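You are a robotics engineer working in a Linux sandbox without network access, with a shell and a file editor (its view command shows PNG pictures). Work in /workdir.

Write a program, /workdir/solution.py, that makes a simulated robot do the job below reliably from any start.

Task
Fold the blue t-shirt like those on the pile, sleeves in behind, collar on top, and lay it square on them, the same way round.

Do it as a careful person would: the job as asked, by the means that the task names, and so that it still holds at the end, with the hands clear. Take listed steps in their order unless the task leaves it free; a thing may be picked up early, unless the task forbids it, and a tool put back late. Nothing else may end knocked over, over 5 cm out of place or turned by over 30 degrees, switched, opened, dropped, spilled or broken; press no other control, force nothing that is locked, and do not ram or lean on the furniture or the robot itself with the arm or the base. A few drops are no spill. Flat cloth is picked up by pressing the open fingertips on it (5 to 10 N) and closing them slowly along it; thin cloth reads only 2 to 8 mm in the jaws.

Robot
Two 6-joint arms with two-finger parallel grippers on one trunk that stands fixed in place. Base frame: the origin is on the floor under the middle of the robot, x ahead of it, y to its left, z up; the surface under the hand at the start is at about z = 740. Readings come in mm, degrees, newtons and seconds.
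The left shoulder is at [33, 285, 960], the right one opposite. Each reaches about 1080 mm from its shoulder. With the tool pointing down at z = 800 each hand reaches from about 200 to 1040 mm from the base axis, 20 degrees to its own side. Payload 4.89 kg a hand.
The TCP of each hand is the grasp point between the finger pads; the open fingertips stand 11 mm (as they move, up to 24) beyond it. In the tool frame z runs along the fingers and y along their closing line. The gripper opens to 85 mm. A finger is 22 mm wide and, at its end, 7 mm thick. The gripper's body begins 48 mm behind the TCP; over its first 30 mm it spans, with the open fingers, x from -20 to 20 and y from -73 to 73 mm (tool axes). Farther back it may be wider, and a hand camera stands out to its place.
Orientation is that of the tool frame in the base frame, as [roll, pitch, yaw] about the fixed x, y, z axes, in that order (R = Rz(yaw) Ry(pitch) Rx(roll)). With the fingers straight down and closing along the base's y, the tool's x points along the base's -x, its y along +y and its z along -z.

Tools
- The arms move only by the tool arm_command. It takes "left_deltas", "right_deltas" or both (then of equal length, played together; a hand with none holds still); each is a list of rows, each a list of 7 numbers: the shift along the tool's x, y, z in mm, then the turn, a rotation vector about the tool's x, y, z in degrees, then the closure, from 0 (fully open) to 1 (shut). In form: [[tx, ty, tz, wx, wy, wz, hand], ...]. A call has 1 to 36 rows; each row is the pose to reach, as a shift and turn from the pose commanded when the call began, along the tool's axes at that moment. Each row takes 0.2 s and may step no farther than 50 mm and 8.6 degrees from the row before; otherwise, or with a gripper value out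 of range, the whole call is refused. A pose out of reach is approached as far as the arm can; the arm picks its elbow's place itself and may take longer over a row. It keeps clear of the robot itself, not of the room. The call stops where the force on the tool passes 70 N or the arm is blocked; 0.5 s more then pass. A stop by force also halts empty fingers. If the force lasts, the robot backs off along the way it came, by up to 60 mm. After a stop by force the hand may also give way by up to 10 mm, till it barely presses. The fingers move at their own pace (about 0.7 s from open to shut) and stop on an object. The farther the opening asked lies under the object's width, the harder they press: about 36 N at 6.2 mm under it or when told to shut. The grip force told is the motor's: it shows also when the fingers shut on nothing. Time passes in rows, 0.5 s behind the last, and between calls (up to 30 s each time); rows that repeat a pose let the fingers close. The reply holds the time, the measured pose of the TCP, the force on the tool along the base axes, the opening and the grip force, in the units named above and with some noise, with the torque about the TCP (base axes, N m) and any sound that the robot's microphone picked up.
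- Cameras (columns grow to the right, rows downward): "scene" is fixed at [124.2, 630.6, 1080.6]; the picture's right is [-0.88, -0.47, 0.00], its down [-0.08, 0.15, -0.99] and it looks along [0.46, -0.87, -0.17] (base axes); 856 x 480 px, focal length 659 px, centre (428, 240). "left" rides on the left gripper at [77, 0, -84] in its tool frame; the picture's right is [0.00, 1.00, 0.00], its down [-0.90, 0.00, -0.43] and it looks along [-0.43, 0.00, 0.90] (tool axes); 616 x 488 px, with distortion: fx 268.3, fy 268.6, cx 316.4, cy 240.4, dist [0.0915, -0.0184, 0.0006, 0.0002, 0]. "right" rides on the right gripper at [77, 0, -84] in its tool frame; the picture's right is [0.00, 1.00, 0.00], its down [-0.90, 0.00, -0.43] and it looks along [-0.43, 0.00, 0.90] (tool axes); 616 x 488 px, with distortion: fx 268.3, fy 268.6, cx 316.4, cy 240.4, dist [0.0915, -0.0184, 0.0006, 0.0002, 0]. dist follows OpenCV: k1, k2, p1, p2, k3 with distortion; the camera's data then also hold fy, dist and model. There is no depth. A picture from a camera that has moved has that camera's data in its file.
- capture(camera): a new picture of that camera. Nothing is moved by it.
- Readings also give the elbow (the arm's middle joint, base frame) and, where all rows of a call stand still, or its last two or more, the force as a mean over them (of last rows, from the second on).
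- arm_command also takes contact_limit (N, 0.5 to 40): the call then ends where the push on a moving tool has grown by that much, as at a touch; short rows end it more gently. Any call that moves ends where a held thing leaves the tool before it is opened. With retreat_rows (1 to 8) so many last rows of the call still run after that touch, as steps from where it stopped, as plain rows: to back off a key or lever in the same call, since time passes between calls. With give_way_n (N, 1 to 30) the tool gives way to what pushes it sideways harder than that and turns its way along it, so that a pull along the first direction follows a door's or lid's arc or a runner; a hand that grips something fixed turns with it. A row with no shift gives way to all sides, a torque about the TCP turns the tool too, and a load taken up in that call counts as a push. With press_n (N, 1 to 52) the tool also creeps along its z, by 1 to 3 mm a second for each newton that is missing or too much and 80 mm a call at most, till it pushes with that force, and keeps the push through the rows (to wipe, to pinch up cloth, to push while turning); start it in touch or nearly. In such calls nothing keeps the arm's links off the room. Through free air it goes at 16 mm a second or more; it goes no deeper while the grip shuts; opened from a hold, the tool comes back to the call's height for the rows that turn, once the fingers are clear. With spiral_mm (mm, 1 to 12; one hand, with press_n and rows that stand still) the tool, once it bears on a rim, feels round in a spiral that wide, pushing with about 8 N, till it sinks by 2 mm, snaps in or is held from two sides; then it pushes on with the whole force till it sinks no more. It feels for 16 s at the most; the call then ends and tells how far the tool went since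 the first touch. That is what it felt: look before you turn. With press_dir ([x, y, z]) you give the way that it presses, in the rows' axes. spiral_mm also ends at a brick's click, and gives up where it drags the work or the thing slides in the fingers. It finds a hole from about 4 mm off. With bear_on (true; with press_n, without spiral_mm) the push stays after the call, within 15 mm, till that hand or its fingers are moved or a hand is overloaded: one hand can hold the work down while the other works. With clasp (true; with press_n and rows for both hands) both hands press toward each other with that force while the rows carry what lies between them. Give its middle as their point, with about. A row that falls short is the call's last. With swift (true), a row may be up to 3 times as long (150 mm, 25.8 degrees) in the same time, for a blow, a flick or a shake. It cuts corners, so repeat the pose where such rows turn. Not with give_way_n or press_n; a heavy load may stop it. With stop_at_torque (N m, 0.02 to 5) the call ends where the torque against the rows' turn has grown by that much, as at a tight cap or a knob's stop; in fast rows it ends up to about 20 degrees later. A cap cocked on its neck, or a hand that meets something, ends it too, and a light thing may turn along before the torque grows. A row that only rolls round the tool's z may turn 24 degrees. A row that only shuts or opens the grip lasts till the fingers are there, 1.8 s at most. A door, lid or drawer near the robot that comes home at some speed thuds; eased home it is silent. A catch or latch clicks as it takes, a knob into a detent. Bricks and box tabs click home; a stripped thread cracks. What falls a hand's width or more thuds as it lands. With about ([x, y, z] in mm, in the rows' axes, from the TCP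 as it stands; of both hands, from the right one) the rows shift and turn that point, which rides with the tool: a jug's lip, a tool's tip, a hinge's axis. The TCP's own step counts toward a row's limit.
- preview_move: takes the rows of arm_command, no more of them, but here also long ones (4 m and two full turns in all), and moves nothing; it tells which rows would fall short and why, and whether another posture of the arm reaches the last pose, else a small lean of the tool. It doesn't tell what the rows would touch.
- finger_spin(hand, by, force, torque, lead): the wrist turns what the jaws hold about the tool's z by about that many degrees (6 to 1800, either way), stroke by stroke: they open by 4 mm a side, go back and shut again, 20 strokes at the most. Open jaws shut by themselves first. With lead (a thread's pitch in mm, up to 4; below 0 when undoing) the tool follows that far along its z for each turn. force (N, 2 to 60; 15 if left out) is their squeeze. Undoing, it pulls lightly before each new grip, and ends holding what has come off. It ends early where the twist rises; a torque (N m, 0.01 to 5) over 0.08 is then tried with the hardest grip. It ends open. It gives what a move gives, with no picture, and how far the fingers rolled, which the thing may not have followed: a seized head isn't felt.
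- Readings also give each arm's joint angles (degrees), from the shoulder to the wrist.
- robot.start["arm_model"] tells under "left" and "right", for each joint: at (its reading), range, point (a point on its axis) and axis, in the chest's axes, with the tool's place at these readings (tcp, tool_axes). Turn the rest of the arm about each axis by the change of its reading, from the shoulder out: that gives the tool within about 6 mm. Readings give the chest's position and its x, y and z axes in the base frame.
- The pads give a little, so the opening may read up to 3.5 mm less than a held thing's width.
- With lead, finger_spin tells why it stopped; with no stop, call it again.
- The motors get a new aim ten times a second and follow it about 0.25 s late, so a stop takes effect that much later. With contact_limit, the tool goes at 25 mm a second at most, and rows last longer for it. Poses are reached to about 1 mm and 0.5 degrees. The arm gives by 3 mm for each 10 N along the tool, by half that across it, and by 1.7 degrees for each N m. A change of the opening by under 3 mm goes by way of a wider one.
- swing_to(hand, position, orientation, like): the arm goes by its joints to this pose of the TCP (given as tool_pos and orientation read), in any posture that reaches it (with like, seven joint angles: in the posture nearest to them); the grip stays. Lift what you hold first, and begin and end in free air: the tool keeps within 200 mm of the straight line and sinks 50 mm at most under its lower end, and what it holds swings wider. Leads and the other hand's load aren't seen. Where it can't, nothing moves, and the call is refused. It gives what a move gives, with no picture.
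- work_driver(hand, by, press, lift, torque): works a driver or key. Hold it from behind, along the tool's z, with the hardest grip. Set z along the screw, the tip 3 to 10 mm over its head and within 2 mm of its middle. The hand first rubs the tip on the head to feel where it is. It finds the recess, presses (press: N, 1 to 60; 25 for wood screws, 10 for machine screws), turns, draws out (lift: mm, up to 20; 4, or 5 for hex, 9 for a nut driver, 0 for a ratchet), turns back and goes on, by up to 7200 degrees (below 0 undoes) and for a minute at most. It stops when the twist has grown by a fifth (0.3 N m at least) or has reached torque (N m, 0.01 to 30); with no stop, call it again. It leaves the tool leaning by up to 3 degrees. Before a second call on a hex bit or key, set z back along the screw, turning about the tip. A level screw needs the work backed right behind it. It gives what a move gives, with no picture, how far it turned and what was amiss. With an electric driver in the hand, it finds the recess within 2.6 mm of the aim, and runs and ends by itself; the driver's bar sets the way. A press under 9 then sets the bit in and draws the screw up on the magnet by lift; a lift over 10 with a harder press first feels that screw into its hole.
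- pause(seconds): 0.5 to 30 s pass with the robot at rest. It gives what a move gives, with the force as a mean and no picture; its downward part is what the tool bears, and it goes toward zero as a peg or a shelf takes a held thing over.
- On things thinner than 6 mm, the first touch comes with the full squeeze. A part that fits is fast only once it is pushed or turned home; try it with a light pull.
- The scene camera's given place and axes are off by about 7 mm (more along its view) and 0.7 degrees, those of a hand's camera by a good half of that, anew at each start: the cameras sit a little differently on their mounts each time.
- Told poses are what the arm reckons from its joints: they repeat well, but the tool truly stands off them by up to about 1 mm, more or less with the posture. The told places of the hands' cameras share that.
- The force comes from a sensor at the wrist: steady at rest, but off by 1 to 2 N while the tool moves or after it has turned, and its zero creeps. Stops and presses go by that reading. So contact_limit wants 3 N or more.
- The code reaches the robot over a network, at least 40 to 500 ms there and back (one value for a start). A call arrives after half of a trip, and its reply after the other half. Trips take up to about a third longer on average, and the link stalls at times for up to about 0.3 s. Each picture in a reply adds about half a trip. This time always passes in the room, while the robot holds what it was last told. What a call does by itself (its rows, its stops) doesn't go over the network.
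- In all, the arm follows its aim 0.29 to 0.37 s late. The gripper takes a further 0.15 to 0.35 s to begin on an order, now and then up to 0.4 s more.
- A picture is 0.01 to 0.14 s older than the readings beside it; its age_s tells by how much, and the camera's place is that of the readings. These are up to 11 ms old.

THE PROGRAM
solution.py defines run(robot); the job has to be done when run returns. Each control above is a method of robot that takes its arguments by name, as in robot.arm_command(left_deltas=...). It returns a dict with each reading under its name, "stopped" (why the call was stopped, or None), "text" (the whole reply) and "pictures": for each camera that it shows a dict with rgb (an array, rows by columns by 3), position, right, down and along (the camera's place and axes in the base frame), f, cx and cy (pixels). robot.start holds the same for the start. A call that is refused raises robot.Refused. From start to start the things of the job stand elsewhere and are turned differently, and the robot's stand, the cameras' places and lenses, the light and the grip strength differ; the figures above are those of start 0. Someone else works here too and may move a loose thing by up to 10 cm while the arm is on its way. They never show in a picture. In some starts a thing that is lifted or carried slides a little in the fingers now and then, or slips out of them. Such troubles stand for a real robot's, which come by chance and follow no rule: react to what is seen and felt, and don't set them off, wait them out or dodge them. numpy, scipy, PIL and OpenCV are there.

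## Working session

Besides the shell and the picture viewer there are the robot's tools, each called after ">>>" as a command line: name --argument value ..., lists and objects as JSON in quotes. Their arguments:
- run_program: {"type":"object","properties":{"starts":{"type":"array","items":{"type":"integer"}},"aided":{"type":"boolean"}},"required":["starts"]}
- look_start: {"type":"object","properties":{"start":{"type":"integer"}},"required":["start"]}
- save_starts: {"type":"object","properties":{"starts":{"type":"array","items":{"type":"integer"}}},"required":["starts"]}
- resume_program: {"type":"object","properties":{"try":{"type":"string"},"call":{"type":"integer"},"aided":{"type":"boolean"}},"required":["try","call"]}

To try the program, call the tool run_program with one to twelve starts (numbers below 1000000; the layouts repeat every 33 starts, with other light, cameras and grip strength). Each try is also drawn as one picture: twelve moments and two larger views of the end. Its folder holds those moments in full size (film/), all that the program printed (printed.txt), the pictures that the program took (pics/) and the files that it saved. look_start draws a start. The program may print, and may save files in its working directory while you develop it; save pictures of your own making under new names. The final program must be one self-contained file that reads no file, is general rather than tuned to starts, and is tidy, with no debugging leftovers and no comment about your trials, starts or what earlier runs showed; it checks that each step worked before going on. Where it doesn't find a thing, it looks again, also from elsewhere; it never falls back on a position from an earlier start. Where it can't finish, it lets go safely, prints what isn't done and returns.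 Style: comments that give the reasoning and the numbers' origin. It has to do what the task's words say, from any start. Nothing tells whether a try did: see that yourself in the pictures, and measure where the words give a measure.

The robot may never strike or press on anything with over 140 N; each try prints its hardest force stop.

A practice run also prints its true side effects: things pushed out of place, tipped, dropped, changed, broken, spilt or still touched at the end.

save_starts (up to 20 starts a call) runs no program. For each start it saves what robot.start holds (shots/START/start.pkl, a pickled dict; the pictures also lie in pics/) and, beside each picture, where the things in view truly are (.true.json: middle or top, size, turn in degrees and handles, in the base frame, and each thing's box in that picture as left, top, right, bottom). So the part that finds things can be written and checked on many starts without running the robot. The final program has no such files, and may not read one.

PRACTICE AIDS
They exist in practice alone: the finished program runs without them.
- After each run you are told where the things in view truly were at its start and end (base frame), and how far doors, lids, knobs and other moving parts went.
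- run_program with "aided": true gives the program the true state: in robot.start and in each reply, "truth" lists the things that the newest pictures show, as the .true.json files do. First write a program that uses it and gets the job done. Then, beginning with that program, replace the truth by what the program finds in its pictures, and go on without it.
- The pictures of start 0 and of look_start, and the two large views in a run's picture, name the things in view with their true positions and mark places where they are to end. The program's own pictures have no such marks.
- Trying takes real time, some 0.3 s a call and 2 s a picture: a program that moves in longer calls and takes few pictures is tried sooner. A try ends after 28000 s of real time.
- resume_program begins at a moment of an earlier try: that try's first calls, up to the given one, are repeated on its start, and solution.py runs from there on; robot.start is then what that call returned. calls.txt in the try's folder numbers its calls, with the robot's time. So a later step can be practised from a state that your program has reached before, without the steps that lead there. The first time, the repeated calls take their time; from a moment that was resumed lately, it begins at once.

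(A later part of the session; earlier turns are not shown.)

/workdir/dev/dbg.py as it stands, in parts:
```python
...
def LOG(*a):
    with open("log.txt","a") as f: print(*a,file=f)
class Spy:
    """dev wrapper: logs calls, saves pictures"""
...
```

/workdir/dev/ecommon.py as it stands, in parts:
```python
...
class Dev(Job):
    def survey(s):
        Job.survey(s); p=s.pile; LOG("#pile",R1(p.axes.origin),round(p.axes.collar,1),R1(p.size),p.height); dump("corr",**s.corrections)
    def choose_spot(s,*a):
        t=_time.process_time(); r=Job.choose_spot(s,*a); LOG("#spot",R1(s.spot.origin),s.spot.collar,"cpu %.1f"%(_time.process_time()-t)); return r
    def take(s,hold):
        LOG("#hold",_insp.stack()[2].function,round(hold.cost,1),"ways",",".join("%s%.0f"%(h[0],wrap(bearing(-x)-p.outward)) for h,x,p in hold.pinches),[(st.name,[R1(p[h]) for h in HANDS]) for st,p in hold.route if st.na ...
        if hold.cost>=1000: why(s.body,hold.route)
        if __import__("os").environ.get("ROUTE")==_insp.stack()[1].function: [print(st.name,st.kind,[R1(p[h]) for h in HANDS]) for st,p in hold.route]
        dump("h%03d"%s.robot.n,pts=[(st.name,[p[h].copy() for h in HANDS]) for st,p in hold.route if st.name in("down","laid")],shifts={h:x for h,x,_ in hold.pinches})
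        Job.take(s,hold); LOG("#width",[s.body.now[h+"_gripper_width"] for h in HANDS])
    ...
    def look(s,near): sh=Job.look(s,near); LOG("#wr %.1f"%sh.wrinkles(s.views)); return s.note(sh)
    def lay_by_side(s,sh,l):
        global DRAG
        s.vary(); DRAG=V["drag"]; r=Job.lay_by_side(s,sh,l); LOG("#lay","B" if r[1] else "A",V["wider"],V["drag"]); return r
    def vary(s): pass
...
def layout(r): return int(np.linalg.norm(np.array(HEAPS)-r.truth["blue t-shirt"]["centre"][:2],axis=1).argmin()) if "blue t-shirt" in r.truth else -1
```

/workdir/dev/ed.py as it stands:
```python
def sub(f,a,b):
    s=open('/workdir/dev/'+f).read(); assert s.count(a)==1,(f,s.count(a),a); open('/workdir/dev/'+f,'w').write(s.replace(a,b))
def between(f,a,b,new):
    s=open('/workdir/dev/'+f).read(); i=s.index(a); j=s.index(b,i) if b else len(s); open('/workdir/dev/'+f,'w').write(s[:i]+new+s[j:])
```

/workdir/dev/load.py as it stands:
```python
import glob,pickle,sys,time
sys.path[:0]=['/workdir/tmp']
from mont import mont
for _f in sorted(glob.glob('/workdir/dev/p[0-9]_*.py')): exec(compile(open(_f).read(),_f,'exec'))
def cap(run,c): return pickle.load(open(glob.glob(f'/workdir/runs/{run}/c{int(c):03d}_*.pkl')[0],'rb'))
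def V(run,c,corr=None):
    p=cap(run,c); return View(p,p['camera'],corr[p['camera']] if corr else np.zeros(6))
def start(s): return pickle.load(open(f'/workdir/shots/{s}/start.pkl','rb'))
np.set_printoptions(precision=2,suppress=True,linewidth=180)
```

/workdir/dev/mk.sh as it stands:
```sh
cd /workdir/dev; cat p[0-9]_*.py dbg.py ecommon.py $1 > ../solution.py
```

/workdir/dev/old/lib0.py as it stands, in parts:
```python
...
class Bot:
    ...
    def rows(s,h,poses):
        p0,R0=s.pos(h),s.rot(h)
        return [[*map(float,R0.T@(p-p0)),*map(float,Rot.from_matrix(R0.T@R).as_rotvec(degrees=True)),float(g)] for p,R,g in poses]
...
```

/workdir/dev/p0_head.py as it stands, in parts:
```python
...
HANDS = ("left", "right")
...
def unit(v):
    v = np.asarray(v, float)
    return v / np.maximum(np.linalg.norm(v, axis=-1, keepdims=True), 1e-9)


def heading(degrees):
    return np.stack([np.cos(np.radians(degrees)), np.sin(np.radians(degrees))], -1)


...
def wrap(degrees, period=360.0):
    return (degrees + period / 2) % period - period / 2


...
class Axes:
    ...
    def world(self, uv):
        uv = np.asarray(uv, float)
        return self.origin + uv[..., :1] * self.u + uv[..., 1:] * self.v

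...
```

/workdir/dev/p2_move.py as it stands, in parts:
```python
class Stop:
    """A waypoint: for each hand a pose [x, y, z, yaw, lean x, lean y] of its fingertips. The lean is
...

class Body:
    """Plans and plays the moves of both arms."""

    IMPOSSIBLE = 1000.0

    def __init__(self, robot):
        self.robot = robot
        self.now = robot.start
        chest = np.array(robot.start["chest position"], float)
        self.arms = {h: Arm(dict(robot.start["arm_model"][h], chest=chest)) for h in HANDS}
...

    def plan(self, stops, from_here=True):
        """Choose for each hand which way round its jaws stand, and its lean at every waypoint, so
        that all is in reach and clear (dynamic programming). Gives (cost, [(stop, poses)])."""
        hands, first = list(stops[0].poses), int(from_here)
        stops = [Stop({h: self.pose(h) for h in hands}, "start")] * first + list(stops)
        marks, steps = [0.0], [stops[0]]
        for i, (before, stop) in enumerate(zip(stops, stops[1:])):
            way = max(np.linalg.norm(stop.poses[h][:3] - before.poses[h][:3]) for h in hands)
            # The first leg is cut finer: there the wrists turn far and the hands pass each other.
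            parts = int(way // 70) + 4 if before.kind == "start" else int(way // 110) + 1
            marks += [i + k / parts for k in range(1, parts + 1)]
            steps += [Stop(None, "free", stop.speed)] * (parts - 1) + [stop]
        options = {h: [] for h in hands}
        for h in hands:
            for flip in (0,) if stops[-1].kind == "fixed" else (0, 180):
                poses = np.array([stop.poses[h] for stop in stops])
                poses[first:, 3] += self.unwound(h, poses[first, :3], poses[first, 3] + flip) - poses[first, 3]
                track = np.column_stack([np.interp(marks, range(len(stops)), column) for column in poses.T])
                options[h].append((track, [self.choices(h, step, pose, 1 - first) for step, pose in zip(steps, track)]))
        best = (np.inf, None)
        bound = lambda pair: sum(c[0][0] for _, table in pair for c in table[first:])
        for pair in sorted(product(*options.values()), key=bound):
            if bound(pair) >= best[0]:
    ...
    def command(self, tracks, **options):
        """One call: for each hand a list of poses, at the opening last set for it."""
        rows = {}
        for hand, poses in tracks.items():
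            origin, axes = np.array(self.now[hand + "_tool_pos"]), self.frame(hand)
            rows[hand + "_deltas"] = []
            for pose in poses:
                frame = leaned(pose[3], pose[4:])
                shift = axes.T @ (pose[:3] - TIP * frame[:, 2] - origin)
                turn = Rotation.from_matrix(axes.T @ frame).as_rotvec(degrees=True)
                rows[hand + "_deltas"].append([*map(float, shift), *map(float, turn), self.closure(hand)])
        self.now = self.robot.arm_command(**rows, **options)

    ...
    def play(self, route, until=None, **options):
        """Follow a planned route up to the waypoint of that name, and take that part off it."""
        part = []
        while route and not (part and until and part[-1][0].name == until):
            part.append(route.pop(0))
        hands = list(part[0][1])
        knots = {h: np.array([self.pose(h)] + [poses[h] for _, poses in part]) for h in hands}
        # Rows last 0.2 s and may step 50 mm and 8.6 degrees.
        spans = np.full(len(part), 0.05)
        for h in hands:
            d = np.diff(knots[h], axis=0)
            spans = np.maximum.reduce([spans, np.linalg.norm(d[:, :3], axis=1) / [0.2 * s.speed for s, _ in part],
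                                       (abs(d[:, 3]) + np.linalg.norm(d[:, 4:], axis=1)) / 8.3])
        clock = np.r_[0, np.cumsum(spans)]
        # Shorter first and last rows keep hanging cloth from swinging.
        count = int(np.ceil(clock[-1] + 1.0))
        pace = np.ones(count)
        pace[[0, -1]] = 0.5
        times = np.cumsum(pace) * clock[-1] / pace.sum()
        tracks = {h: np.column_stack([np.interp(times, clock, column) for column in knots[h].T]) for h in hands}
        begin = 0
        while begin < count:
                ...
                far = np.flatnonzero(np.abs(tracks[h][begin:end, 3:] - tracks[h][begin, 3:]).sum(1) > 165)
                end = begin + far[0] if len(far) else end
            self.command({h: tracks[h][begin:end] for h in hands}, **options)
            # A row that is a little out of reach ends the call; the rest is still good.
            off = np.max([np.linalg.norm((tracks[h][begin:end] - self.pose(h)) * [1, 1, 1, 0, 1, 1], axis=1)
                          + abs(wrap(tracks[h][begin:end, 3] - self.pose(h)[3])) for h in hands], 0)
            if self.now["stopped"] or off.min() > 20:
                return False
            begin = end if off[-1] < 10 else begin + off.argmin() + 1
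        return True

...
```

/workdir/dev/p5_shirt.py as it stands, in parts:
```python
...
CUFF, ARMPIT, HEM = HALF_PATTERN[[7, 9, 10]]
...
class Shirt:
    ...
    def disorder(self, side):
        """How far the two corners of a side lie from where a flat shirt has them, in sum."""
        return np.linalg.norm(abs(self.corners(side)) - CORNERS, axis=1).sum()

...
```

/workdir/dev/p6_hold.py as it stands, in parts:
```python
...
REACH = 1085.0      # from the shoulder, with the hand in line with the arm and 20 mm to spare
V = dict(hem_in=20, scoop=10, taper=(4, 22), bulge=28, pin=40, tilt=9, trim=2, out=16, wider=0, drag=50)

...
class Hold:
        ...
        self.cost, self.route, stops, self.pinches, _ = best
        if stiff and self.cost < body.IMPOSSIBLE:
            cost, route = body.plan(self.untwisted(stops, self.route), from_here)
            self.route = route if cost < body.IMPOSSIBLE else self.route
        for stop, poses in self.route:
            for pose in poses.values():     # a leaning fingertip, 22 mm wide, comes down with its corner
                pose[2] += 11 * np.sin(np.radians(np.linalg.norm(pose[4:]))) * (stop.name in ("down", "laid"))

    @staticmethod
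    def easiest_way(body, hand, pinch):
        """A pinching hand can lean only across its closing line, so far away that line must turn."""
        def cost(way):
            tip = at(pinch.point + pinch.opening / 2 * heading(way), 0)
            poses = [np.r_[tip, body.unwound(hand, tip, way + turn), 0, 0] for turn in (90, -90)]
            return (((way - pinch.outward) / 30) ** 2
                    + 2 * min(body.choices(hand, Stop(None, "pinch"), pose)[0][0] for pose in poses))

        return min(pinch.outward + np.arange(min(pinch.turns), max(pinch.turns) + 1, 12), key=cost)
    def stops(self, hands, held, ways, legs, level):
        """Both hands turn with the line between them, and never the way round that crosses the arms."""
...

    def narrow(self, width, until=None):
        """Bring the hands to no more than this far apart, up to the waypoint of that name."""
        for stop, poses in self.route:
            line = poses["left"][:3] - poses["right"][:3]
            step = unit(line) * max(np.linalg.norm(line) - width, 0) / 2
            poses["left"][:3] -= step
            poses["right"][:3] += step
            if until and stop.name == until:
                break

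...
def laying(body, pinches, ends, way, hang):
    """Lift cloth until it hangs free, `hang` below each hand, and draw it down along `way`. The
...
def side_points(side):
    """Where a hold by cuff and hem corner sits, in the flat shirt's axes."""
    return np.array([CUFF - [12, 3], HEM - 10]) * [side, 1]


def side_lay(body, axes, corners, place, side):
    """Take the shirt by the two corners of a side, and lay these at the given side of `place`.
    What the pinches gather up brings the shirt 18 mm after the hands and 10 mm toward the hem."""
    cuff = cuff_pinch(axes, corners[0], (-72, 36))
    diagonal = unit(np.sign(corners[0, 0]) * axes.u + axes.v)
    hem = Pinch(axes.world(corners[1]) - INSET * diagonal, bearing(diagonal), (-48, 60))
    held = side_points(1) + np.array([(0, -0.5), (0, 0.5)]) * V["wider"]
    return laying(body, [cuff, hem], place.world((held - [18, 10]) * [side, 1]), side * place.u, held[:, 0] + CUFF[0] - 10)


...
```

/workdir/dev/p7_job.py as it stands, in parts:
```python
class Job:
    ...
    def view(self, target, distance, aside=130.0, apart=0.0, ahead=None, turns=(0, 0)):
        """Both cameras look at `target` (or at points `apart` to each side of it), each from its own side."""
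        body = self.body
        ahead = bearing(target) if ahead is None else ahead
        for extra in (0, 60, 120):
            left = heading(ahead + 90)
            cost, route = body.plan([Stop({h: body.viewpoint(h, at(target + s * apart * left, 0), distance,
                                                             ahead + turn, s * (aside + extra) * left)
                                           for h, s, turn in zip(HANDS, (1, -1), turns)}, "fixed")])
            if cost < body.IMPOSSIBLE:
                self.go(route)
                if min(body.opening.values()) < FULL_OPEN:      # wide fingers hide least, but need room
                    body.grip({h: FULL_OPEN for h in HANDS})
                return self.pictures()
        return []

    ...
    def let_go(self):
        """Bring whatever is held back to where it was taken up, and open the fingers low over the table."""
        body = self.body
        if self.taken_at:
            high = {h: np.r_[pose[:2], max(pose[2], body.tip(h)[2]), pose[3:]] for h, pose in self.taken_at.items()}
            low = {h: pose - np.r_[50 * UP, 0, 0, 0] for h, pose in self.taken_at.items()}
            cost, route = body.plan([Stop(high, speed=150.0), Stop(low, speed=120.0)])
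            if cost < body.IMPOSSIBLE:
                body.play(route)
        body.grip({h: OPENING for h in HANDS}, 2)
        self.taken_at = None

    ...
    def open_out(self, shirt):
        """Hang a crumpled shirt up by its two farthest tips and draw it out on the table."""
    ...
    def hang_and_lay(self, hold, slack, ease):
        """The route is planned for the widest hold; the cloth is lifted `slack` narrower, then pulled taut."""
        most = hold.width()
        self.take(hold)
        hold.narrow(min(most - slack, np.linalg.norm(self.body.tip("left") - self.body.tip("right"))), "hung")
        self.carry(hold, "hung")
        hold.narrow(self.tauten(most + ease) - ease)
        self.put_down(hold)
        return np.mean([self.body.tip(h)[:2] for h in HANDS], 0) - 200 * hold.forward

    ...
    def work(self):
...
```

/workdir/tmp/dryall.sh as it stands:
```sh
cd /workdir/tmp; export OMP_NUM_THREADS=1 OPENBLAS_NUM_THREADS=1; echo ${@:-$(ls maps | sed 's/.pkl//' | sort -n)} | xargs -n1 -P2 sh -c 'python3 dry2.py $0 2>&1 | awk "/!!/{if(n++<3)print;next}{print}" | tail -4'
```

```bash
cd /workdir/tmp; python3 lays.py 028; cat lays.py; diff <(sed -n '/^def laying/,/^class Job/p' ../runs/026_start198/solution.py) <(sed -n '/^def laying/,/^class Job/p' ../runs/029_start297/solution.py) | grep '^<'; echo; sed -n '/^def stacking/,/^class Job/p' ../runs/028_start281/solution.py
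```

```text
264 @280 98/23 |
276 @220 100/13 |
277 @240 91/43 | 94/47U | 99/17 |
280 @190 t342 80/86 | 91/40 | r0,l24 99/12 |
281 @240 t328 86/43 | 99/14U | 102/18 |
283 @180 t296 76/65 | 85/72 | r0,l36 101/18 |
284 @100 98/22 |
285 @270 t339 78/106 | 91/31 | 103/19 |
286 @110 t323 87/41 | l0,r-24 91/29 | 67/156 | l0,r-36 99/14 |
289 @270 t261 70/90 | 97/42 | 102/13 |
291 @250 r0,l12 96/21 | 94/32 | 93/38 | 100/15 |
294 @250 t256 73/87 | 93/43U | r0,l12 98/21 |
"""lays.py run: ways, grips, taut and outcome of each lay"""
import sys,glob,re
for f in sorted(glob.glob(f'/workdir/runs/{sys.argv[1]}*/log.txt')):
    out=[f.split('start')[1].split('/')[0]]; on=False
    for l in open(f):
        if l.startswith('#spot'): out.append('@'+l.split()[3][:-2])
        if l.startswith('#hold'): on='lay_by' in l; on and re.search('[1-9]',l.split()[4]) and out.append(l.split()[4])
        if on and l.startswith('#taut') and 'True' in l: out.append('t'+l.split()[2])
        if l.startswith('#lay'): out.append(l[5:-1].replace(' ','_'))
        if on and l.startswith('#wr'): out.append('w%.0f'%float(l[4:]))
        if on and l.startswith('#shirt'): m=re.search(r'spread (\S+) .*flaw (\S+) (\w)',l); out.append('%.0f/%s%s |'%(100*float(m[1]),m[2],'U'*(m[3]=='T'))); on=False
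    print(*out)
< def laying(pinches, ends, way, hang):
<     hands go DRAG farther than they sink, so that what already lies on the table is pulled smooth."""
<                      Leg(start, hang + 20, "free", 230.0, "hung"),
<                      Leg(start + 25 * way, hang - 15, "free", 230.0),
<                      Leg(ends - (70 + 0.7 * DRAG) * way, 55, speed=230.0),
<                      Leg(ends, 8, speed=120.0, name="laid")]
< def side_lay(place, side, pinches=None):
<     """Lay the shirt by one side. Without pinches it is taken to lie there already, turned over.
<     pinches = pinches or [Pinch(p, bearing(-side * place.u), (-60, 60)) for p in place.world(side_points(-side))]
<     ends = place.world(side_points(side) - [18 * side, 10])
<     return laying(pinches, ends, side * place.u, side_points(1)[:, 0] + CUFF[0] - 10)
<             ((0.15, 0.2, None), (0.42, 0.42, None), (0.58, 0.42, "top"), (0.85, 0.17, None), (1.0, 0.0, "laid"))]
<     starts = corners - [[side * INSET, 0], [side * INSET, 18]]
<     ends = np.column_stack([side * (2 * fold_line(starts[:, 1], width) + 12) - starts[:, 0], starts[:, 1] + [5, -5]])
<     starts, ends = axes.world(starts), axes.world(ends)
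<     turns = side * np.array([(-48, 48), (0, 90)])
<     return [Pinch(p, bearing(side * axes.u), turn) for p, turn in zip(starts, turns)], turning(starts, ends, 12)
<     return [Pinch(p, bearing(axes.v), (-40, 40), V["scoop"], 3) for p in starts], turning(starts, ends, 20), 2.0
<     held = axes.world(mirrored(GRIP_U, length - 32))
<     hang = length - 6
<     over_pile = lambda v: pile.axes.world(mirrored(-GRIP_U, v + short - length / 2))
<             Leg(over_pile(-4), hang + pile.height + 40, speed=180.0, name="above"),
<             Leg(over_pile(-4), hang + pile.height, speed=100.0),
<             Leg(over_pile(0.53 * hang), 0.62 * hang + pile.height, speed=120.0),
<             Leg(over_pile(hang - 16), pile.height + 19, speed=120.0, name="laid")]
<     return [Pinch(p, bearing(axes.v), (-24, 24), 10, 6) for p in held], legs, 5.0, True

def stacking(axes, length, pile, short=0.0):
    """Hang the packet up by its shoulders and the hem on them, which shuts in all flaps, set its fold
    on the pile's fold and lower it toward the pile's collar: that turns it face up. `axes` start at
    its collar. The rear fingers then brush the shoulders down."""
    if V["end"] == "fold":
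        return stacking_by_fold(axes, length, pile, short)
    pin = V["pin"]
    held = axes.world(mirrored(GRIP_U + 3, pin))
    hang = length + 22 - pin
    over_pile = lambda gone: pile.axes.world(mirrored(-GRIP_U - 3, length / 2 + short - gone))
    legs = [Leg(held + 0.3 * hang * axes.v, 0.68 * hang),
            Leg(held + 0.8 * hang * axes.v, hang + 20),
            Leg(held + 0.8 * hang * axes.v, hang + pile.height + 45, name="hung"),
            Leg(over_pile(0), hang + pile.height + 45, speed=180.0, name="above"),
            Leg(over_pile(0), hang + pile.height, speed=100.0),
            Leg(over_pile(22), hang - 12 + pile.height, speed=100.0),
            Leg(over_pile(75), hang - 45 + pile.height, speed=120.0),
            Leg(over_pile(hang - 45), 70 + pile.height, speed=120.0),
            Leg(over_pile(hang - 18), pile.height + 17, speed=120.0, name="laid"),
            Leg(over_pile(hang + 35), pile.height + 24, speed=100.0)]
    return [Pinch(p, axes.collar, (-24, 24), V["tilt"], 6, pin + 2) for p in held], legs, 5.0, True


def stacking_by_fold(axes, length, pile, short=0.0):
    """Hang the packet up by its fold, which pins all flaps, set its collar on the pile's collar
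    and lower it toward the pile's fold: that turns it face up. `axes` start at its collar."""
    held = axes.world(mirrored(GRIP_U, length - V["pin"]))
    hang = length + 26 - V["pin"]
    over_pile = lambda v: pile.axes.world(mirrored(-GRIP_U, v + short - length / 2))
    legs = [Leg(held - 0.3 * hang * axes.v, 0.68 * hang),
            Leg(held - 0.8 * hang * axes.v, hang + 20),
            Leg(held - 0.8 * hang * axes.v, hang + pile.height + 40, name="hung"),
            Leg(over_pile(-4), hang + pile.height + 40, speed=180.0, name="above"),
            Leg(over_pile(-4), hang + pile.height, speed=100.0),
            Leg(over_pile(18), hang - 12 + pile.height, speed=100.0),
            Leg(over_pile(58 + V["bulge"]), hang - 58 + pile.height, speed=120.0),
            Leg(over_pile(hang - 70 + V["bulge"]), 70 + pile.height, speed=120.0),
            Leg(over_pile(hang - 16), pile.height + 19, speed=120.0, name="laid")]
    return [Pinch(p, bearing(axes.v), (-24, 24), V["tilt"], 6, V["pin"] + 12) for p in held], legs, 5.0, True


class Job:
```

```bash
cd /workdir/tmp; rm -f a.png; python3 seq.py a.png 220 8 1,2,3,4,5,6,7,8 029_start304 029_start307 029_start328 029_start297 029_start329
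```

```text
(no output)
```

View /workdir/tmp/a.png

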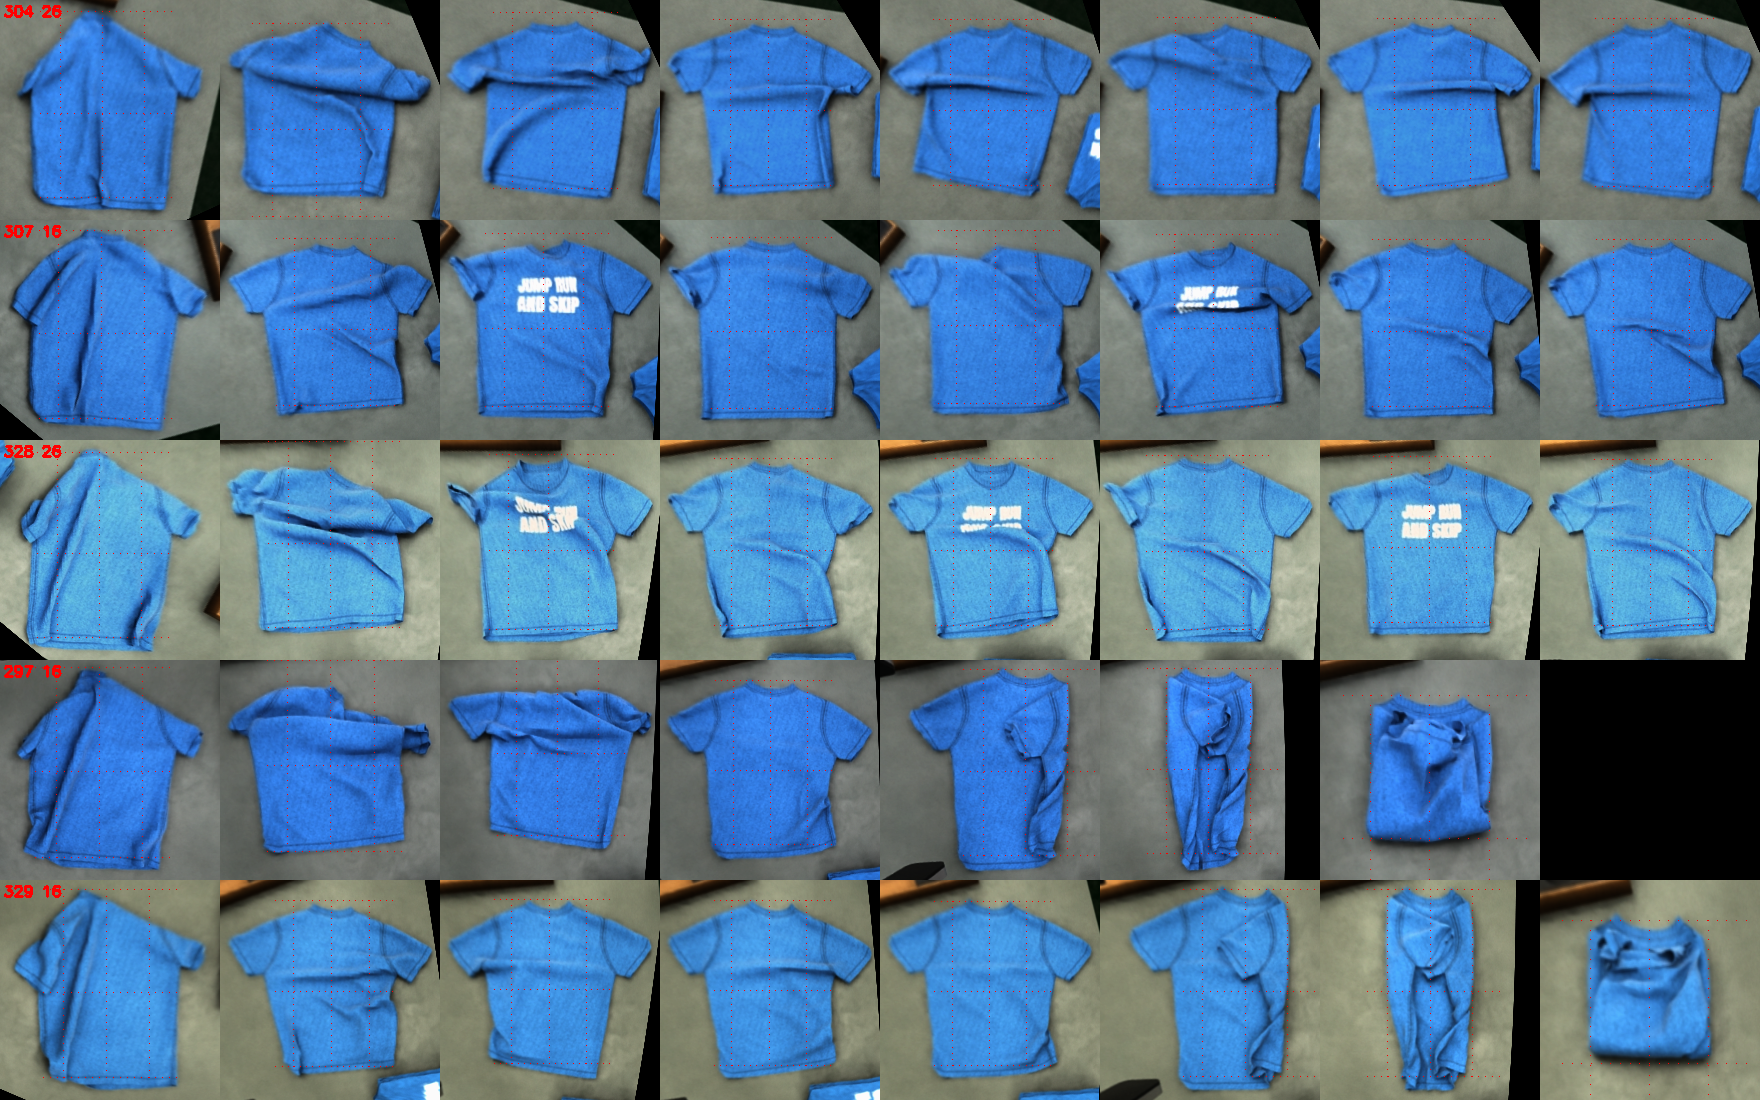

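```bash
cd /workdir/runs; for s in 304 328; do echo $s; grep -A12 "^#hold lay_by" 029_start$s/log.txt | grep -v -E "pause|capture|^--" | sed -E 's/ w=[0-9]+//; s/.press_dir[^}]*//; s/ f [-0-9. ]+ g / g /g' | cut -c1-200 | sed -n '45,66p'; done; grep -h "^#spot" 029*/log.txt
```

```text
304
#taut 251 348 True
96 arm_c 22  t=255.1 |L p 720 226 772 g 2.8 |R p 479 -15 770 g 2.5
97 arm_c 3  t=256.6 |L p 707 234 771 g 30.1 |R p 466 -7 769 g 30.1
98 arm_c 4  t=258.4 |L p 698 239 843 g 30.1 |R p 456 1 842 g 30.1
#hold lay_by_side 9.7 ways r-60,l12 [('down', [[956, 90, 743, -54, 9, -13], [914, -171, 742, 9, 8, 1]]), ('laid', [[942, 93, 751, -61, 16, -5], [863, -229, 748, 2, 0, 0]])]
109 arm_c 15  t=276.3 |L p 952 97 853 g 44.0 |R p 913 -170 854 g 44.0
111 arm_c 5  t=279.6 |L p 952 96 767 g 44.0 |R p 911 -171 767 g 44.0
112 arm_c 6 {'press_n': 6.0, } t=281.8 |L p 952 96 767 g 44.0 |R p 908 -151 767 g 2.8
113 arm_c 6 {'press_n': 9.0, } t=284.1 |L p 936 84 768 g 2.5 |R p 908 -150 767 g 2.8
#width [2.5, 2.8]
114 arm_c 18  t=288.7 |L p 538 268 1186 g 2.5 |R p 427 83 1248 g 2.8
115 arm_c 14 {'contact_limit': 3} t=292.4 |L p 569 318 1168 g 2.5 |R p 397 32 1264 g 2.8
#taut 224 347 False
116 arm_c 20  t=297.5 |L p 935 94 775 g 2.5 |R p 864 -228 772 g 2.8
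117 arm_c 3  t=299.1 |L p 947 87 778 g 30.1 |R p 877 -235 772 g 29.4
118 arm_c 4  t=300.8 |L p 956 82 840 g 30.1 |R p 885 -242 842 g 29.4
#hold lay_by_side 5.5 ways r0,l12 [('down', [[952, 92, 743, -63, 7, -14], [888, -223, 740, 60, 0, 0]]), ('laid', [[942, 93, 751, -65, 16, -6], [863, -229, 748, 58, 0, 0]])]
129 arm_c 17  t=320.5 |L p 949 97 853 g 44.3 |R p 886 -225 853 g 44.3
131 arm_c 5  t=323.8 |L p 949 98 767 g 44.3 |R p 887 -223 765 g 44.3
132 arm_c 6 {'press_n': 8.6, } t=325.9 |L p 949 98 767 g 44.3 |R p 870 -213 766 g 2.5
133 arm_c 6 {'press_n': 6.2, } t=328.1 |L p 930 88 767 g 2.5 |R p 869 -212 766 g 2.5
#width [2.5, 2.5]
328
#taut 272 350 False
87 arm_c 20  t=246.5 |L p 1007 89 773 g 2.5 |R p 1082 -242 772 g 2.5
88 arm_c 3  t=248.6 |L p 1021 88 782 g 29.7 |R p 1097 -243 781 g 30.0
89 arm_c 3  t=249.9 |L p 1034 93 838 g 29.7 |R p 1104 -246 834 g 30.0
#hold lay_by_side 22.2 ways r0,l0 [('down', [[753, 84, 740, 38, 0, 0], [636, -166, 740, -97, 0, 0]]), ('laid', [[1022, 91, 755, 76, 38, 3], [1098, -240, 755, -59, 37, 8]])]
97 arm_c 18  t=269.0 |L p 753 85 854 g 44.0 |R p 637 -167 854 g 44.0
99 arm_c 5  t=271.9 |L p 753 83 765 g 44.0 |R p 636 -166 765 g 44.5
100 arm_c 6 {'press_n': 7.6, } t=273.9 |L p 753 83 765 g 44.0 |R p 657 -168 766 g 3.1
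101 arm_c 6 {'press_n': 7.3, } t=275.9 |L p 766 66 766 g 3.1 |R p 657 -168 766 g 3.1
#width [3.1, 3.1]
102 arm_c 13  t=279.4 |L p 584 75 1182 g 3.1 |R p 570 -174 1252 g 3.1
103 arm_c 11 {'contact_limit': 3} t=282.4 |L p 586 119 1170 g 3.1 |R p 567 -217 1265 g 3.1
#taut 259 350 False
104 arm_c 20  t=287.2 |L p 1008 88 773 g 3.1 |R p 1085 -243 775 g 3.1
105 arm_c 3  t=288.9 |L p 1022 87 782 g 30.5 |R p 1099 -244 785 g 30.0
106 arm_c 3  t=290.3 |L p 1033 92 837 g 30.5 |R p 1106 -246 833 g 30.0
#hold lay_by_side 22.0 ways r0,l12 [('down', [[813, 126, 740, 51, 0, 0], [672, -162, 740, -96, 0, 0]]), ('laid', [[1022, 91, 754, 90, 36, 0], [1098, -240, 755, -57, 37, 10]])]
111 arm_c 17  t=306.9 |L p 813 125 854 g 44.5 |R p 672 -162 854 g 44.5
113 arm_c 5  t=309.8 |L p 813 126 764 g 44.8 |R p 671 -161 765 g 44.5
114 arm_c 6 {'press_n': 7.4, } t=311.8 |L p 813 126 765 g 44.8 |R p 692 -163 766 g 2.8
115 arm_c 6 {'press_n': 7.2, } t=313.8 |L p 831 113 766 g 2.8 |R p 692 -164 766 g 2.8
#width [2.8, 2.8]
#spot [631, -290] 260.0 cpu 7.4
#spot [593, -275] 250.0 cpu 3.9
#spot [1055, 15] 330.0 cpu 132.2
#spot [568, -342] 240.0 cpu 6.6
#spot [622, -203] 240.0 cpu 20.7
#spot [832, -243] 260.0 cpu 131.2
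#spot [600, -272] 250.0 cpu 3.3
#spot [628, -404] 250.0 cpu 8.5
#spot [799, -176] 260.0 cpu 354.5
#spot [779, 450] 90.0 cpu 251.6
#spot [871, -322] 267.0 cpu 392.5
#spot [663, -355] 260.0 cpu 9.7
```

```bash
cd /workdir/tmp; cat > tops.py <<'E'
"""tops.py run: true top heights after flat, folds and stack"""
import sys,glob,re
for f in sorted(glob.glob(f'/workdir/runs/{sys.argv[1]}*/log.txt')):
    L=open(f).read().split('\n'); z=None; out=[]; V=''
    for l in L:
        m=re.search(r"capture .*'top_z': ([\d.]+)",l)
        if m: z=float(m[1])
        if l.startswith('#V'): V=l[2:]
        if l.startswith('#shirt'):
            m=re.search(r' L (.*) W (.*)',l); out.append((int(z-740),eval(m[1])[1],[b-a for a,b in eval(m[2])]))
        if l.startswith('#final'): print(f.split('/')[3],V,'flat',out[-4][0],'strip',out[-2],'packet',out[-1],'final',int(z-802),re.search(r'ang \S+ (\[.*?\]) h (\d+)',l).groups())
E
python3 tops.py 026; python3 tops.py 028; python3 tops.py 029
```

```text
026_start198  14 14 flat 24 strip (33, 434, [185, 188, 189, 180, 166]) packet (39, 222, [184, 186, 197]) final 38 ('[201, 233]', '88')
026_start199  14 14 flat 27 strip (32, 436, [187, 190, 189, 183, 157]) packet (52, 227, [188, 189, 190]) final 37 ('[214, 229]', '94')
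026_start201  14 14 flat 20 strip (38, 431, [188, 187, 183, 173, 167]) packet (40, 223, [191, 190, 185]) final 40 ('[190, 237]', '91')
026_start202  24 14 flat 33 strip (35, 433, [186, 191, 188, 181, 177]) packet (46, 218, [191, 193, 193]) final 39 ('[203, 233]', '91')
026_start204  24 10 flat 22 strip (37, 435, [201, 199, 198, 189, 169]) packet (47, 223, [197, 197, 201]) final 37 ('[203, 236]', '94')
026_start205  14 14 flat 21 strip (34, 433, [187, 187, 181, 172, 150]) packet (46, 213, [184, 187, 179]) final 37 ('[190, 225]', '94')
026_start206  24 14 flat 21 strip (27, 433, [181, 182, 180, 177, 169]) packet (37, 222, [178, 182, 182]) final 32 ('[193, 222]', '88')
026_start207  24 14 flat 20 strip (42, 433, [179, 177, 170, 164, 140]) packet (48, 212, [179, 179, 175]) final 40 ('[192, 208]', '94')
026_start212  24 10 flat 34 strip (37, 429, [189, 196, 194, 182, 161]) packet (51, 225, [189, 195, 192]) final 40 ('[196, 235]', '94')
026_start216  14 10 flat 19 strip (35, 432, [188, 191, 191, 184, 169]) packet (39, 217, [186, 190, 202]) final 37 ('[199, 221]', '91')
026_start226  24 10 flat 25 strip (35, 434, [195, 201, 192, 178, 152]) packet (39, 220, [192, 195, 191]) final 38 ('[191, 230]', '94')
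028_start264  c 60 16 flat 24 strip (32, 435, [182, 183, 185, 185, 167]) packet (40, 213, [179, 183, 193]) final 52 ('[185, 197]', '97')
028_start276  c 60 10 flat 24 strip (34, 435, [185, 190, 188, 181, 147]) packet (47, 220, [183, 188, 191]) final 48 ('[194, 223]', '94')
028_start277  c 60 16 flat 25 strip (34, 437, [193, 197, 198, 197, 179]) packet (48, 227, [194, 201, 201]) final 44 ('[191, 209]', '94')
028_start280  c 72 9 flat 21 strip (35, 433, [182, 184, 179, 175, 168]) packet (38, 223, [178, 184, 189]) final 39 ('[188, 218]', '91')
028_start281  f 44 9 flat 20 strip (31, 435, [190, 191, 185, 173, 151]) packet (44, 217, [189, 187, 183]) final 40 ('[188, 228]', '91')
028_start283  c 72 14 flat 22 strip (39, 436, [174, 178, 181, 181, 174]) packet (42, 218, [180, 182, 185]) final 48 ('[169, 213]', '94')
028_start284  c 60 10 flat 24 strip (41, 435, [182, 188, 187, 185, 183]) packet (47, 213, [193, 202, 198]) final 57 ('[174, 197]', '88')
028_start285  f 44 9 flat 21 strip (30, 435, [188, 188, 184, 174, 154]) packet (41, 212, [184, 186, 190]) final 39 ('[179, 226]', '97')
028_start286  c 72 14 flat 24 strip (33, 436, [189, 190, 192, 193, 183]) packet (53, 220, [199, 198, 203]) final 55 ('[200, 212]', '91')
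028_start289  f 44 9 flat 17 strip (31, 433, [188, 184, 180, 166, 152]) packet (42, 214, [186, 186, 186]) final 37 ('[192, 216]', '91')
028_start291  c 72 9 flat 22 strip (31, 438, [181, 184, 184, 175, 166]) packet (40, 216, [182, 189, 186]) final 56 ('[182, 197]', '94')
028_start294  f 44 9 flat 24 strip (38, 434, [196, 200, 200, 196, 182]) packet (47, 221, [196, 198, 204]) final 39 ('[200, 235]', '94')
029_start297  16 flat 28 strip (40, 437, [183, 183, 181, 158, 126]) packet (64, 227, [181, 183, 185]) final 49 ('[177, 220]', '100')
029_start298  26 flat 23 strip (37, 435, [177, 180, 174, 165, 145]) packet (47, 222, [178, 179, 174]) final 39 ('[186, 222]', '94')
029_start301  16 flat 18 strip (34, 435, [181, 185, 176, 160, 140]) packet (50, 217, [180, 184, 181]) final 46 ('[177, 223]', '97')
029_start308  26 flat 21 strip (38, 435, [176, 177, 181, 176, 167]) packet (44, 221, [175, 180, 183]) final 48 ('[184, 233]', '91')
029_start311  16 flat 21 strip (41, 434, [180, 183, 175, 159, 130]) packet (48, 216, [176, 179, 180]) final 44 ('[176, 217]', '91')
029_start312  26 flat 39 strip (36, 436, [175, 179, 179, 177, 165]) packet (44, 214, [178, 186, 183]) final 49 ('[179, 213]', '94')
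029_start329  16 flat 31 strip (38, 435, [182, 189, 187, 166, 138]) packet (51, 215, [179, 186, 184]) final 47 ('[192, 226]', '91')
```

```bash
cd /workdir/dev
python3 - <<'E'
from ed import *
between("p6_hold.py","    def narrow(self","    @staticmethod\n    def untwisted",'''    def narrow(self, body, width, until=None):
        """Bring the hands to no more than this far apart, up to the waypoint of that name."""
        for stop, poses in self.route:
            line = poses["left"][:3] - poses["right"][:3]
            step = unit(line) * max(np.linalg.norm(line) - width, 0) / 2
            for h, sign in zip(HANDS, (-1, 1)):
                out = poses[h][:3] + sign * step - body.arms[h].base
                poses[h][:3] = body.arms[h].base + unit(out) * min(np.linalg.norm(out), REACH + 12)
            if until and stop.name == until:
                break
        cost, route = body.plan([Stop(poses, stop.kind, stop.speed, stop.name) for stop, poses in self.route], flips=(0,))
        self.route = route if cost < body.IMPOSSIBLE else self.route

''')
sub("p6_hold.py",'''    held = side_points(1) + np.array([(0, -0.5), (0, 0.5)]) * V["wider"]
    return laying(body, [cuff, hem], place.world((held - [18, 10]) * [side, 1]), side * place.u, held[:, 0] + CUFF[0] - 10)''',
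'''    held, up = side_points(1) + np.array([(0, -0.5), (0, 0.5)]) * V["wider"], heading(V["skew"])
    return laying(body, [cuff, hem], place.world((held - [18, 10]) * [side, 1]), up @ [side * place.u, place.v],
                  (held - CUFF * [-1, 1]) @ up - 10)''')
sub("p6_hold.py","taper=(4, 22)","taper=(1, 17), skew=0")
sub("p2_move.py","def plan(self, stops, from_here=True):","def plan(self, stops, from_here=True, flips=(0, 180)):")
sub("p2_move.py",'''for flip in (0,) if stops[-1].kind == "fixed" else (0, 180):''',"for flip in flips:")
sub("p7_job.py",'''for h, s, turn in zip(HANDS, (1, -1), turns)}, "fixed")])''','''for h, s, turn in zip(HANDS, (1, -1), turns)}, "fixed")], flips=(0,))''')
sub("p7_job.py","Stop(low, speed=120.0)])","Stop(low, speed=120.0)], flips=(0,))")
sub("p7_job.py","hold.narrow(min(most","hold.narrow(self.body, min(most")
sub("p7_job.py","hold.narrow(self.tauten","hold.narrow(self.body, self.tauten")
sub("p2_move.py",'''            begin = end if off[-1] < 10 else begin + off.argmin() + 1
''','''            if off[-1] < 10 and "out of reach" not in self.now["text"]:
                begin = end
            else:
                begin += off.argmin() + 1
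''')
E
grep -n "out of reach" -r ../runs/02[5-9]*/log.txt | sed -E 's/\|L.*g [0-9.]+ //' | cut -c1-220 | head -30
```

```text
../runs/026_start230/log.txt:189:151 arm_c 20  t=352.9 w=2872 left hand out of reach, approached as far as the arm can: row 20 (row 20: the arm would meet the other arm; short by 9.0 mm and 3.0 degrees)
../runs/026_start230/log.txt:191:153 arm_c 5  t=355.1 w=2875 right hand out of reach, approached as far as the arm can: row 1 (row 1: the arm would meet the other arm; short by 4.0 mm and 0.0 degrees)
../runs/026_start230/log.txt:192:154 arm_c 4  t=356.2 w=2876 right hand out of reach, approached as far as the arm can: row 1 (row 1: the arm would meet the other arm; short by 18.0 mm and 2.0 degrees)
../runs/026_start230/log.txt:193:155 arm_c 3  t=357.2 w=2877 right hand out of reach, approached as far as the arm can: row 1 (row 1: the arm would meet the other arm; short by 31.0 mm and 3.0 degrees)
../runs/026_start230/log.txt:194:#! a move fell short (out of reach)
../runs/027_start241/log.txt:54:44 arm_c 6  t=116.4 w=708 right hand out of reach, approached as far as the arm can: row 5 (row 5: the arm would meet the other arm; short by 14.0 mm and 3.0 degrees)
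../runs/027_start262/log.txt:52:41 arm_c 3  t=117.5 w=714 right hand out of reach, approached as far as the arm can: row 3 (row 3: joint 3 at its end (1 is at the shoulder); short by 3.0 mm and 0.0 degrees)
../runs/028_start285/log.txt:71:57 arm_c 18  t=141.3 w=444 left hand out of reach, approached as far as the arm can: row 18 (row 18: joint 3 at its end (1 is at the shoulder); short by 17.0 mm and 2.0 degrees)
../runs/028_start286/log.txt:54:44 arm_c 2  t=128.3 w=391 right hand out of reach, approached as far as the arm can: row 2 (row 2: joint 3 at its end (1 is at the shoulder); short by 5.0 mm and 2.0 degrees)
../runs/029_start299/log.txt:76:58 arm_c 18  t=168.6 w=779 right hand out of reach, approached as far as the arm can: row 3 (row 3: the arm would meet the other arm; short by 13.0 mm and 0.0 degrees)
../runs/029_start311/log.txt:75:57 arm_c 20  t=130.8 w=379 left hand out of reach, approached as far as the arm can: row 20 (row 20: joint 3 at its end (1 is at the shoulder); short by 8.0 mm and 2.0 degrees)
../runs/029_start319/log.txt:56:44 arm_c 3  t=115.9 w=875 right hand out of reach, approached as far as the arm can: row 1 (row 1: joint 3 at its end (1 is at the shoulder); short by 14.0 mm and 4.0 degrees)
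../runs/029_start319/log.txt:57:45 arm_c 2  t=116.9 w=879 right hand out of reach, approached as far as the arm can: row 1 (row 1: joint 3 at its end (1 is at the shoulder); short by 17.0 mm and 5.0 degrees)
../runs/029_start319/log.txt:58:#! a move fell short (out of reach)
```

```bash
cd /workdir/dev; python3 - <<'E'
from ed import *
sub("p2_move.py",'''            if off[-1] < 10 and "out of reach" not in self.now["text"]:
                begin = end
            else:
                begin += off.argmin() + 1
''','''            begin = end if off[-1] < 10 else begin + off.argmin() + 1
''')
sub("p2_move.py",'''            rows[hand + "_deltas"] = []
            for pose in poses:
''','''            rows[hand + "_deltas"], pose = [], self.pose(hand)
            for aim in poses:
                step = aim - pose
                step[3] = wrap(step[3])
                pose = pose + step / max(1.0, 0.99 * rows_for(step, 230.0))     # a hand that fell short catches up
''')
sub("p2_move.py",'''        # Rows last 0.2 s and may step 50 mm and 8.6 degrees.
        spans = np.full(len(part), 0.05)
        for h in hands:
            d = np.diff(knots[h], axis=0)
            spans = np.maximum.reduce([spans, np.linalg.norm(d[:, :3], axis=1) / [0.2 * s.speed for s, _ in part],
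                                       (abs(d[:, 3]) + np.linalg.norm(d[:, 4:], axis=1)) / 8.3])
''','''        speeds = np.array([stop.speed for stop, _ in part])
        spans = np.max([rows_for(np.diff(knots[h], axis=0), speeds) for h in hands], axis=0, initial=0.05)
''')
sub("p2_move.py",'''class Body:
''','''def rows_for(steps, speed):
    """How many rows these changes of pose take. A row lasts 0.2 s and may turn by up to 8.6 degrees."""
    return np.maximum(np.linalg.norm(steps[..., :3], axis=-1) / (0.2 * speed),
                      (abs(steps[..., 3]) + np.linalg.norm(steps[..., 4:], axis=-1)) / 8.3)


class Body:
''')
sub("p2_move.py","0.99 * rows_for(step, 230.0)","rows_for(step, 230.0)")
sub("ecommon.py",'''LOG("#lay","B" if r[1] else "A",V["wider"],V["drag"])''','''LOG("#lay","B" if r[1] else "A",V["wider"],V["skew"])''')
E
cat > e23.py <<'E'
class Lays(Dev):
    def attempt(s):
        rng=np.random.default_rng(layout(s.robot)+1); s.survey(); V.update(skew=8); s.choose_spot(); sh=s.look(s.shirt_near); left=False
        order=[0,8,16]*3; k=layout(s.robot)
        for i in range(8):
            if sh.spread>.55 and min(sh.disorder(1),sh.disorder(-1))<155:
                V.update(wider=int(rng.choice([-8,2])),skew=(8,16)[k%2] if i<2 else int(rng.choice([0,8,8,16,16])))
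                near,left=s.lay_by_side(sh,not left)
            else: near,left=s.open_out(sh),False
            sh=s.look(near)
def run(robot): V.update(attempts=1); Lays(Spy(robot)).work()
E
sh mk.sh e23.py; cd ../tmp; cat dry2.py; time SEED=1 sh dryall.sh 0 5 | cut -c1-260
```

```text
"""dry2.py layouts...: plan the whole job with made-up outlines"""
import sys,os; sys.path[:0]=['/workdir','/workdir/dev']
import solution as S,fake,numpy as np,pickle,time,traceback
from solution import *
def clip(o,lo,hi): return resample(np.clip(o,lo,hi),4)
d='/workdir/runs/022_start0/'; import glob
_s=pickle.load(open(sorted(glob.glob(d+'s[0-9]*.pk'))[1],'rb')); _p=np.array(pickle.load(open(sorted(glob.glob(d+'h*.pk'))[0],'rb'))['pts'][1][1])[:,:2]; _a=bearing(_p[0]-_p[1])+90; O1=Axes(_p.mean(0),_s['collar']+wrap(_a-_s['collar'],180)).local(_s['outline'])
os.makedirs(f'/tmp/dry{os.getpid()}'); os.chdir(f'/tmp/dry{os.getpid()}')
for n in map(int,sys.argv[1:]):
    if os.path.exists('log.txt'): os.remove('log.txt')
    rng=np.random.default_rng([n,int(os.environ.get('SEED',0))]); M=pickle.load(open(f'/workdir/tmp/maps/{n}.pkl','rb')); W={'o':M['heap'],'stage':0}
    def survey(s):
        s.map=Patch(M['c'],800,4.); s.top=M['top']; p=Folded.__new__(Folded); vars(p).update(M['pile']); p.axes=Axes(*p.axes); s.note_pile(p); s.shirt_near=W['o'].mean(0)
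    def put_down(s,hold,*a,**k):
        PD(s,hold,*a,**k); mid=np.mean([s.body.tip(h)[:2] for h in HANDS],0); names=[f.name for f in traceback.extract_stack()]
        if 'lay_by_side' in names:
            sh=Shirt(W['o'],False); W['up']=W.get('up',False)!=(np.sign(sh.axes.local(W['down'])[0])!=np.sign(s.spot.local(mid)[0]))
        if 'open_out' in names:
            W['o']=Axes(mid-25*hold.forward,bearing(hold.forward)).world(O1)
        elif 'lay_by_hem' in names or 'lay_by_side' in names: e=rng.normal(size=3)*[8,9,4]*('SEED' in os.environ); W['a']=Axes(Axes(s.spot.world(e[:2]+[0,216]),s.spot.collar+e[2]).world((0,-216)),s.spot.collar+e[2]); W['l']=resample(PATTERN,4); W['o']=W['a'].world(W['l'])
        elif 'turn_over' in names:
            f=W['a'].local(W['a'].origin+hold.forward)
            e=fold_line(W['l'][:,1],184); z=0*e; W['l']=clip(W['l'],np.c_[-e if f[0]>.7 else z-999,z-9],np.c_[e if f[0]<-.7 else z+999,z+(222 if f[1]<-.7 else 999)]); W['o']=W['a'].world(W['l'])
    if 'PD' not in globals(): PD=Job.put_down; TK=Job.take
    def take(s,hold): TK(s,hold); W['down']=np.mean([s.body.tip(h)[:2] for h in HANDS],0)
    Job.take=take
    Job.survey=survey; Job.put_down=put_down; Job.pictures=lambda s:[0]
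    def see(s,near,d=560,h=4):
        if not s.view(near,d): print('  !! no view')
        return W['o'],W.get('up',False)
    Job.see_shirt=see; Job.see_pile=lambda s:s.pile; Job.check_unmoved=lambda *a:None
    Shirt.wrinkles=lambda s,v:9.; Dev.faults=lambda s:[]
    if 'DN' not in globals(): DN=Job.draw_near
    def dn(s,sh,way): W['a']=Axes(W['a'].world((near_side(sh.axes)*way,0)),W['a'].collar); W['o']=W['a'].world(W['l']); LOG('#hold draw d%d'%way); return DN(s,sh,way)
    Job.draw_near=dn
    t=time.time()
    try: S.run(fake.Fake(n,vars(S)))
    except Exception as e: print('  EXC',traceback.format_exc()[-400:] if not isinstance(e,Setback) else e)
    L=open('log.txt').read().split('\n')
    print(n,'%.0fs'%(time.time()-t),*[l[6:] for l in L if l.startswith('#spot')],*[l.split()[2] for l in L if l.startswith('#hold')],[w for l in L for w in l.split() if w.startswith('t=')][-1])
    [print('   ',l[:230]) for l in [l for l in L if l.startswith('#why')][:2]]
os.system(f'rm -rf /tmp/dry{os.getpid()}')
0 29s [631, -291] 260.0 cpu 8.0 1.6 2.3 24.6 1.2 25.7 1.8 24.1 1.1 t=218.8
5 63s [546, -499] 260.0 cpu 17.4 9.1 4.0 27.2 3.9 6.2 5.4 12.9 3.7 t=222.2
real	1m3.867s
user	1m31.969s
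sys	0m0.379s
```

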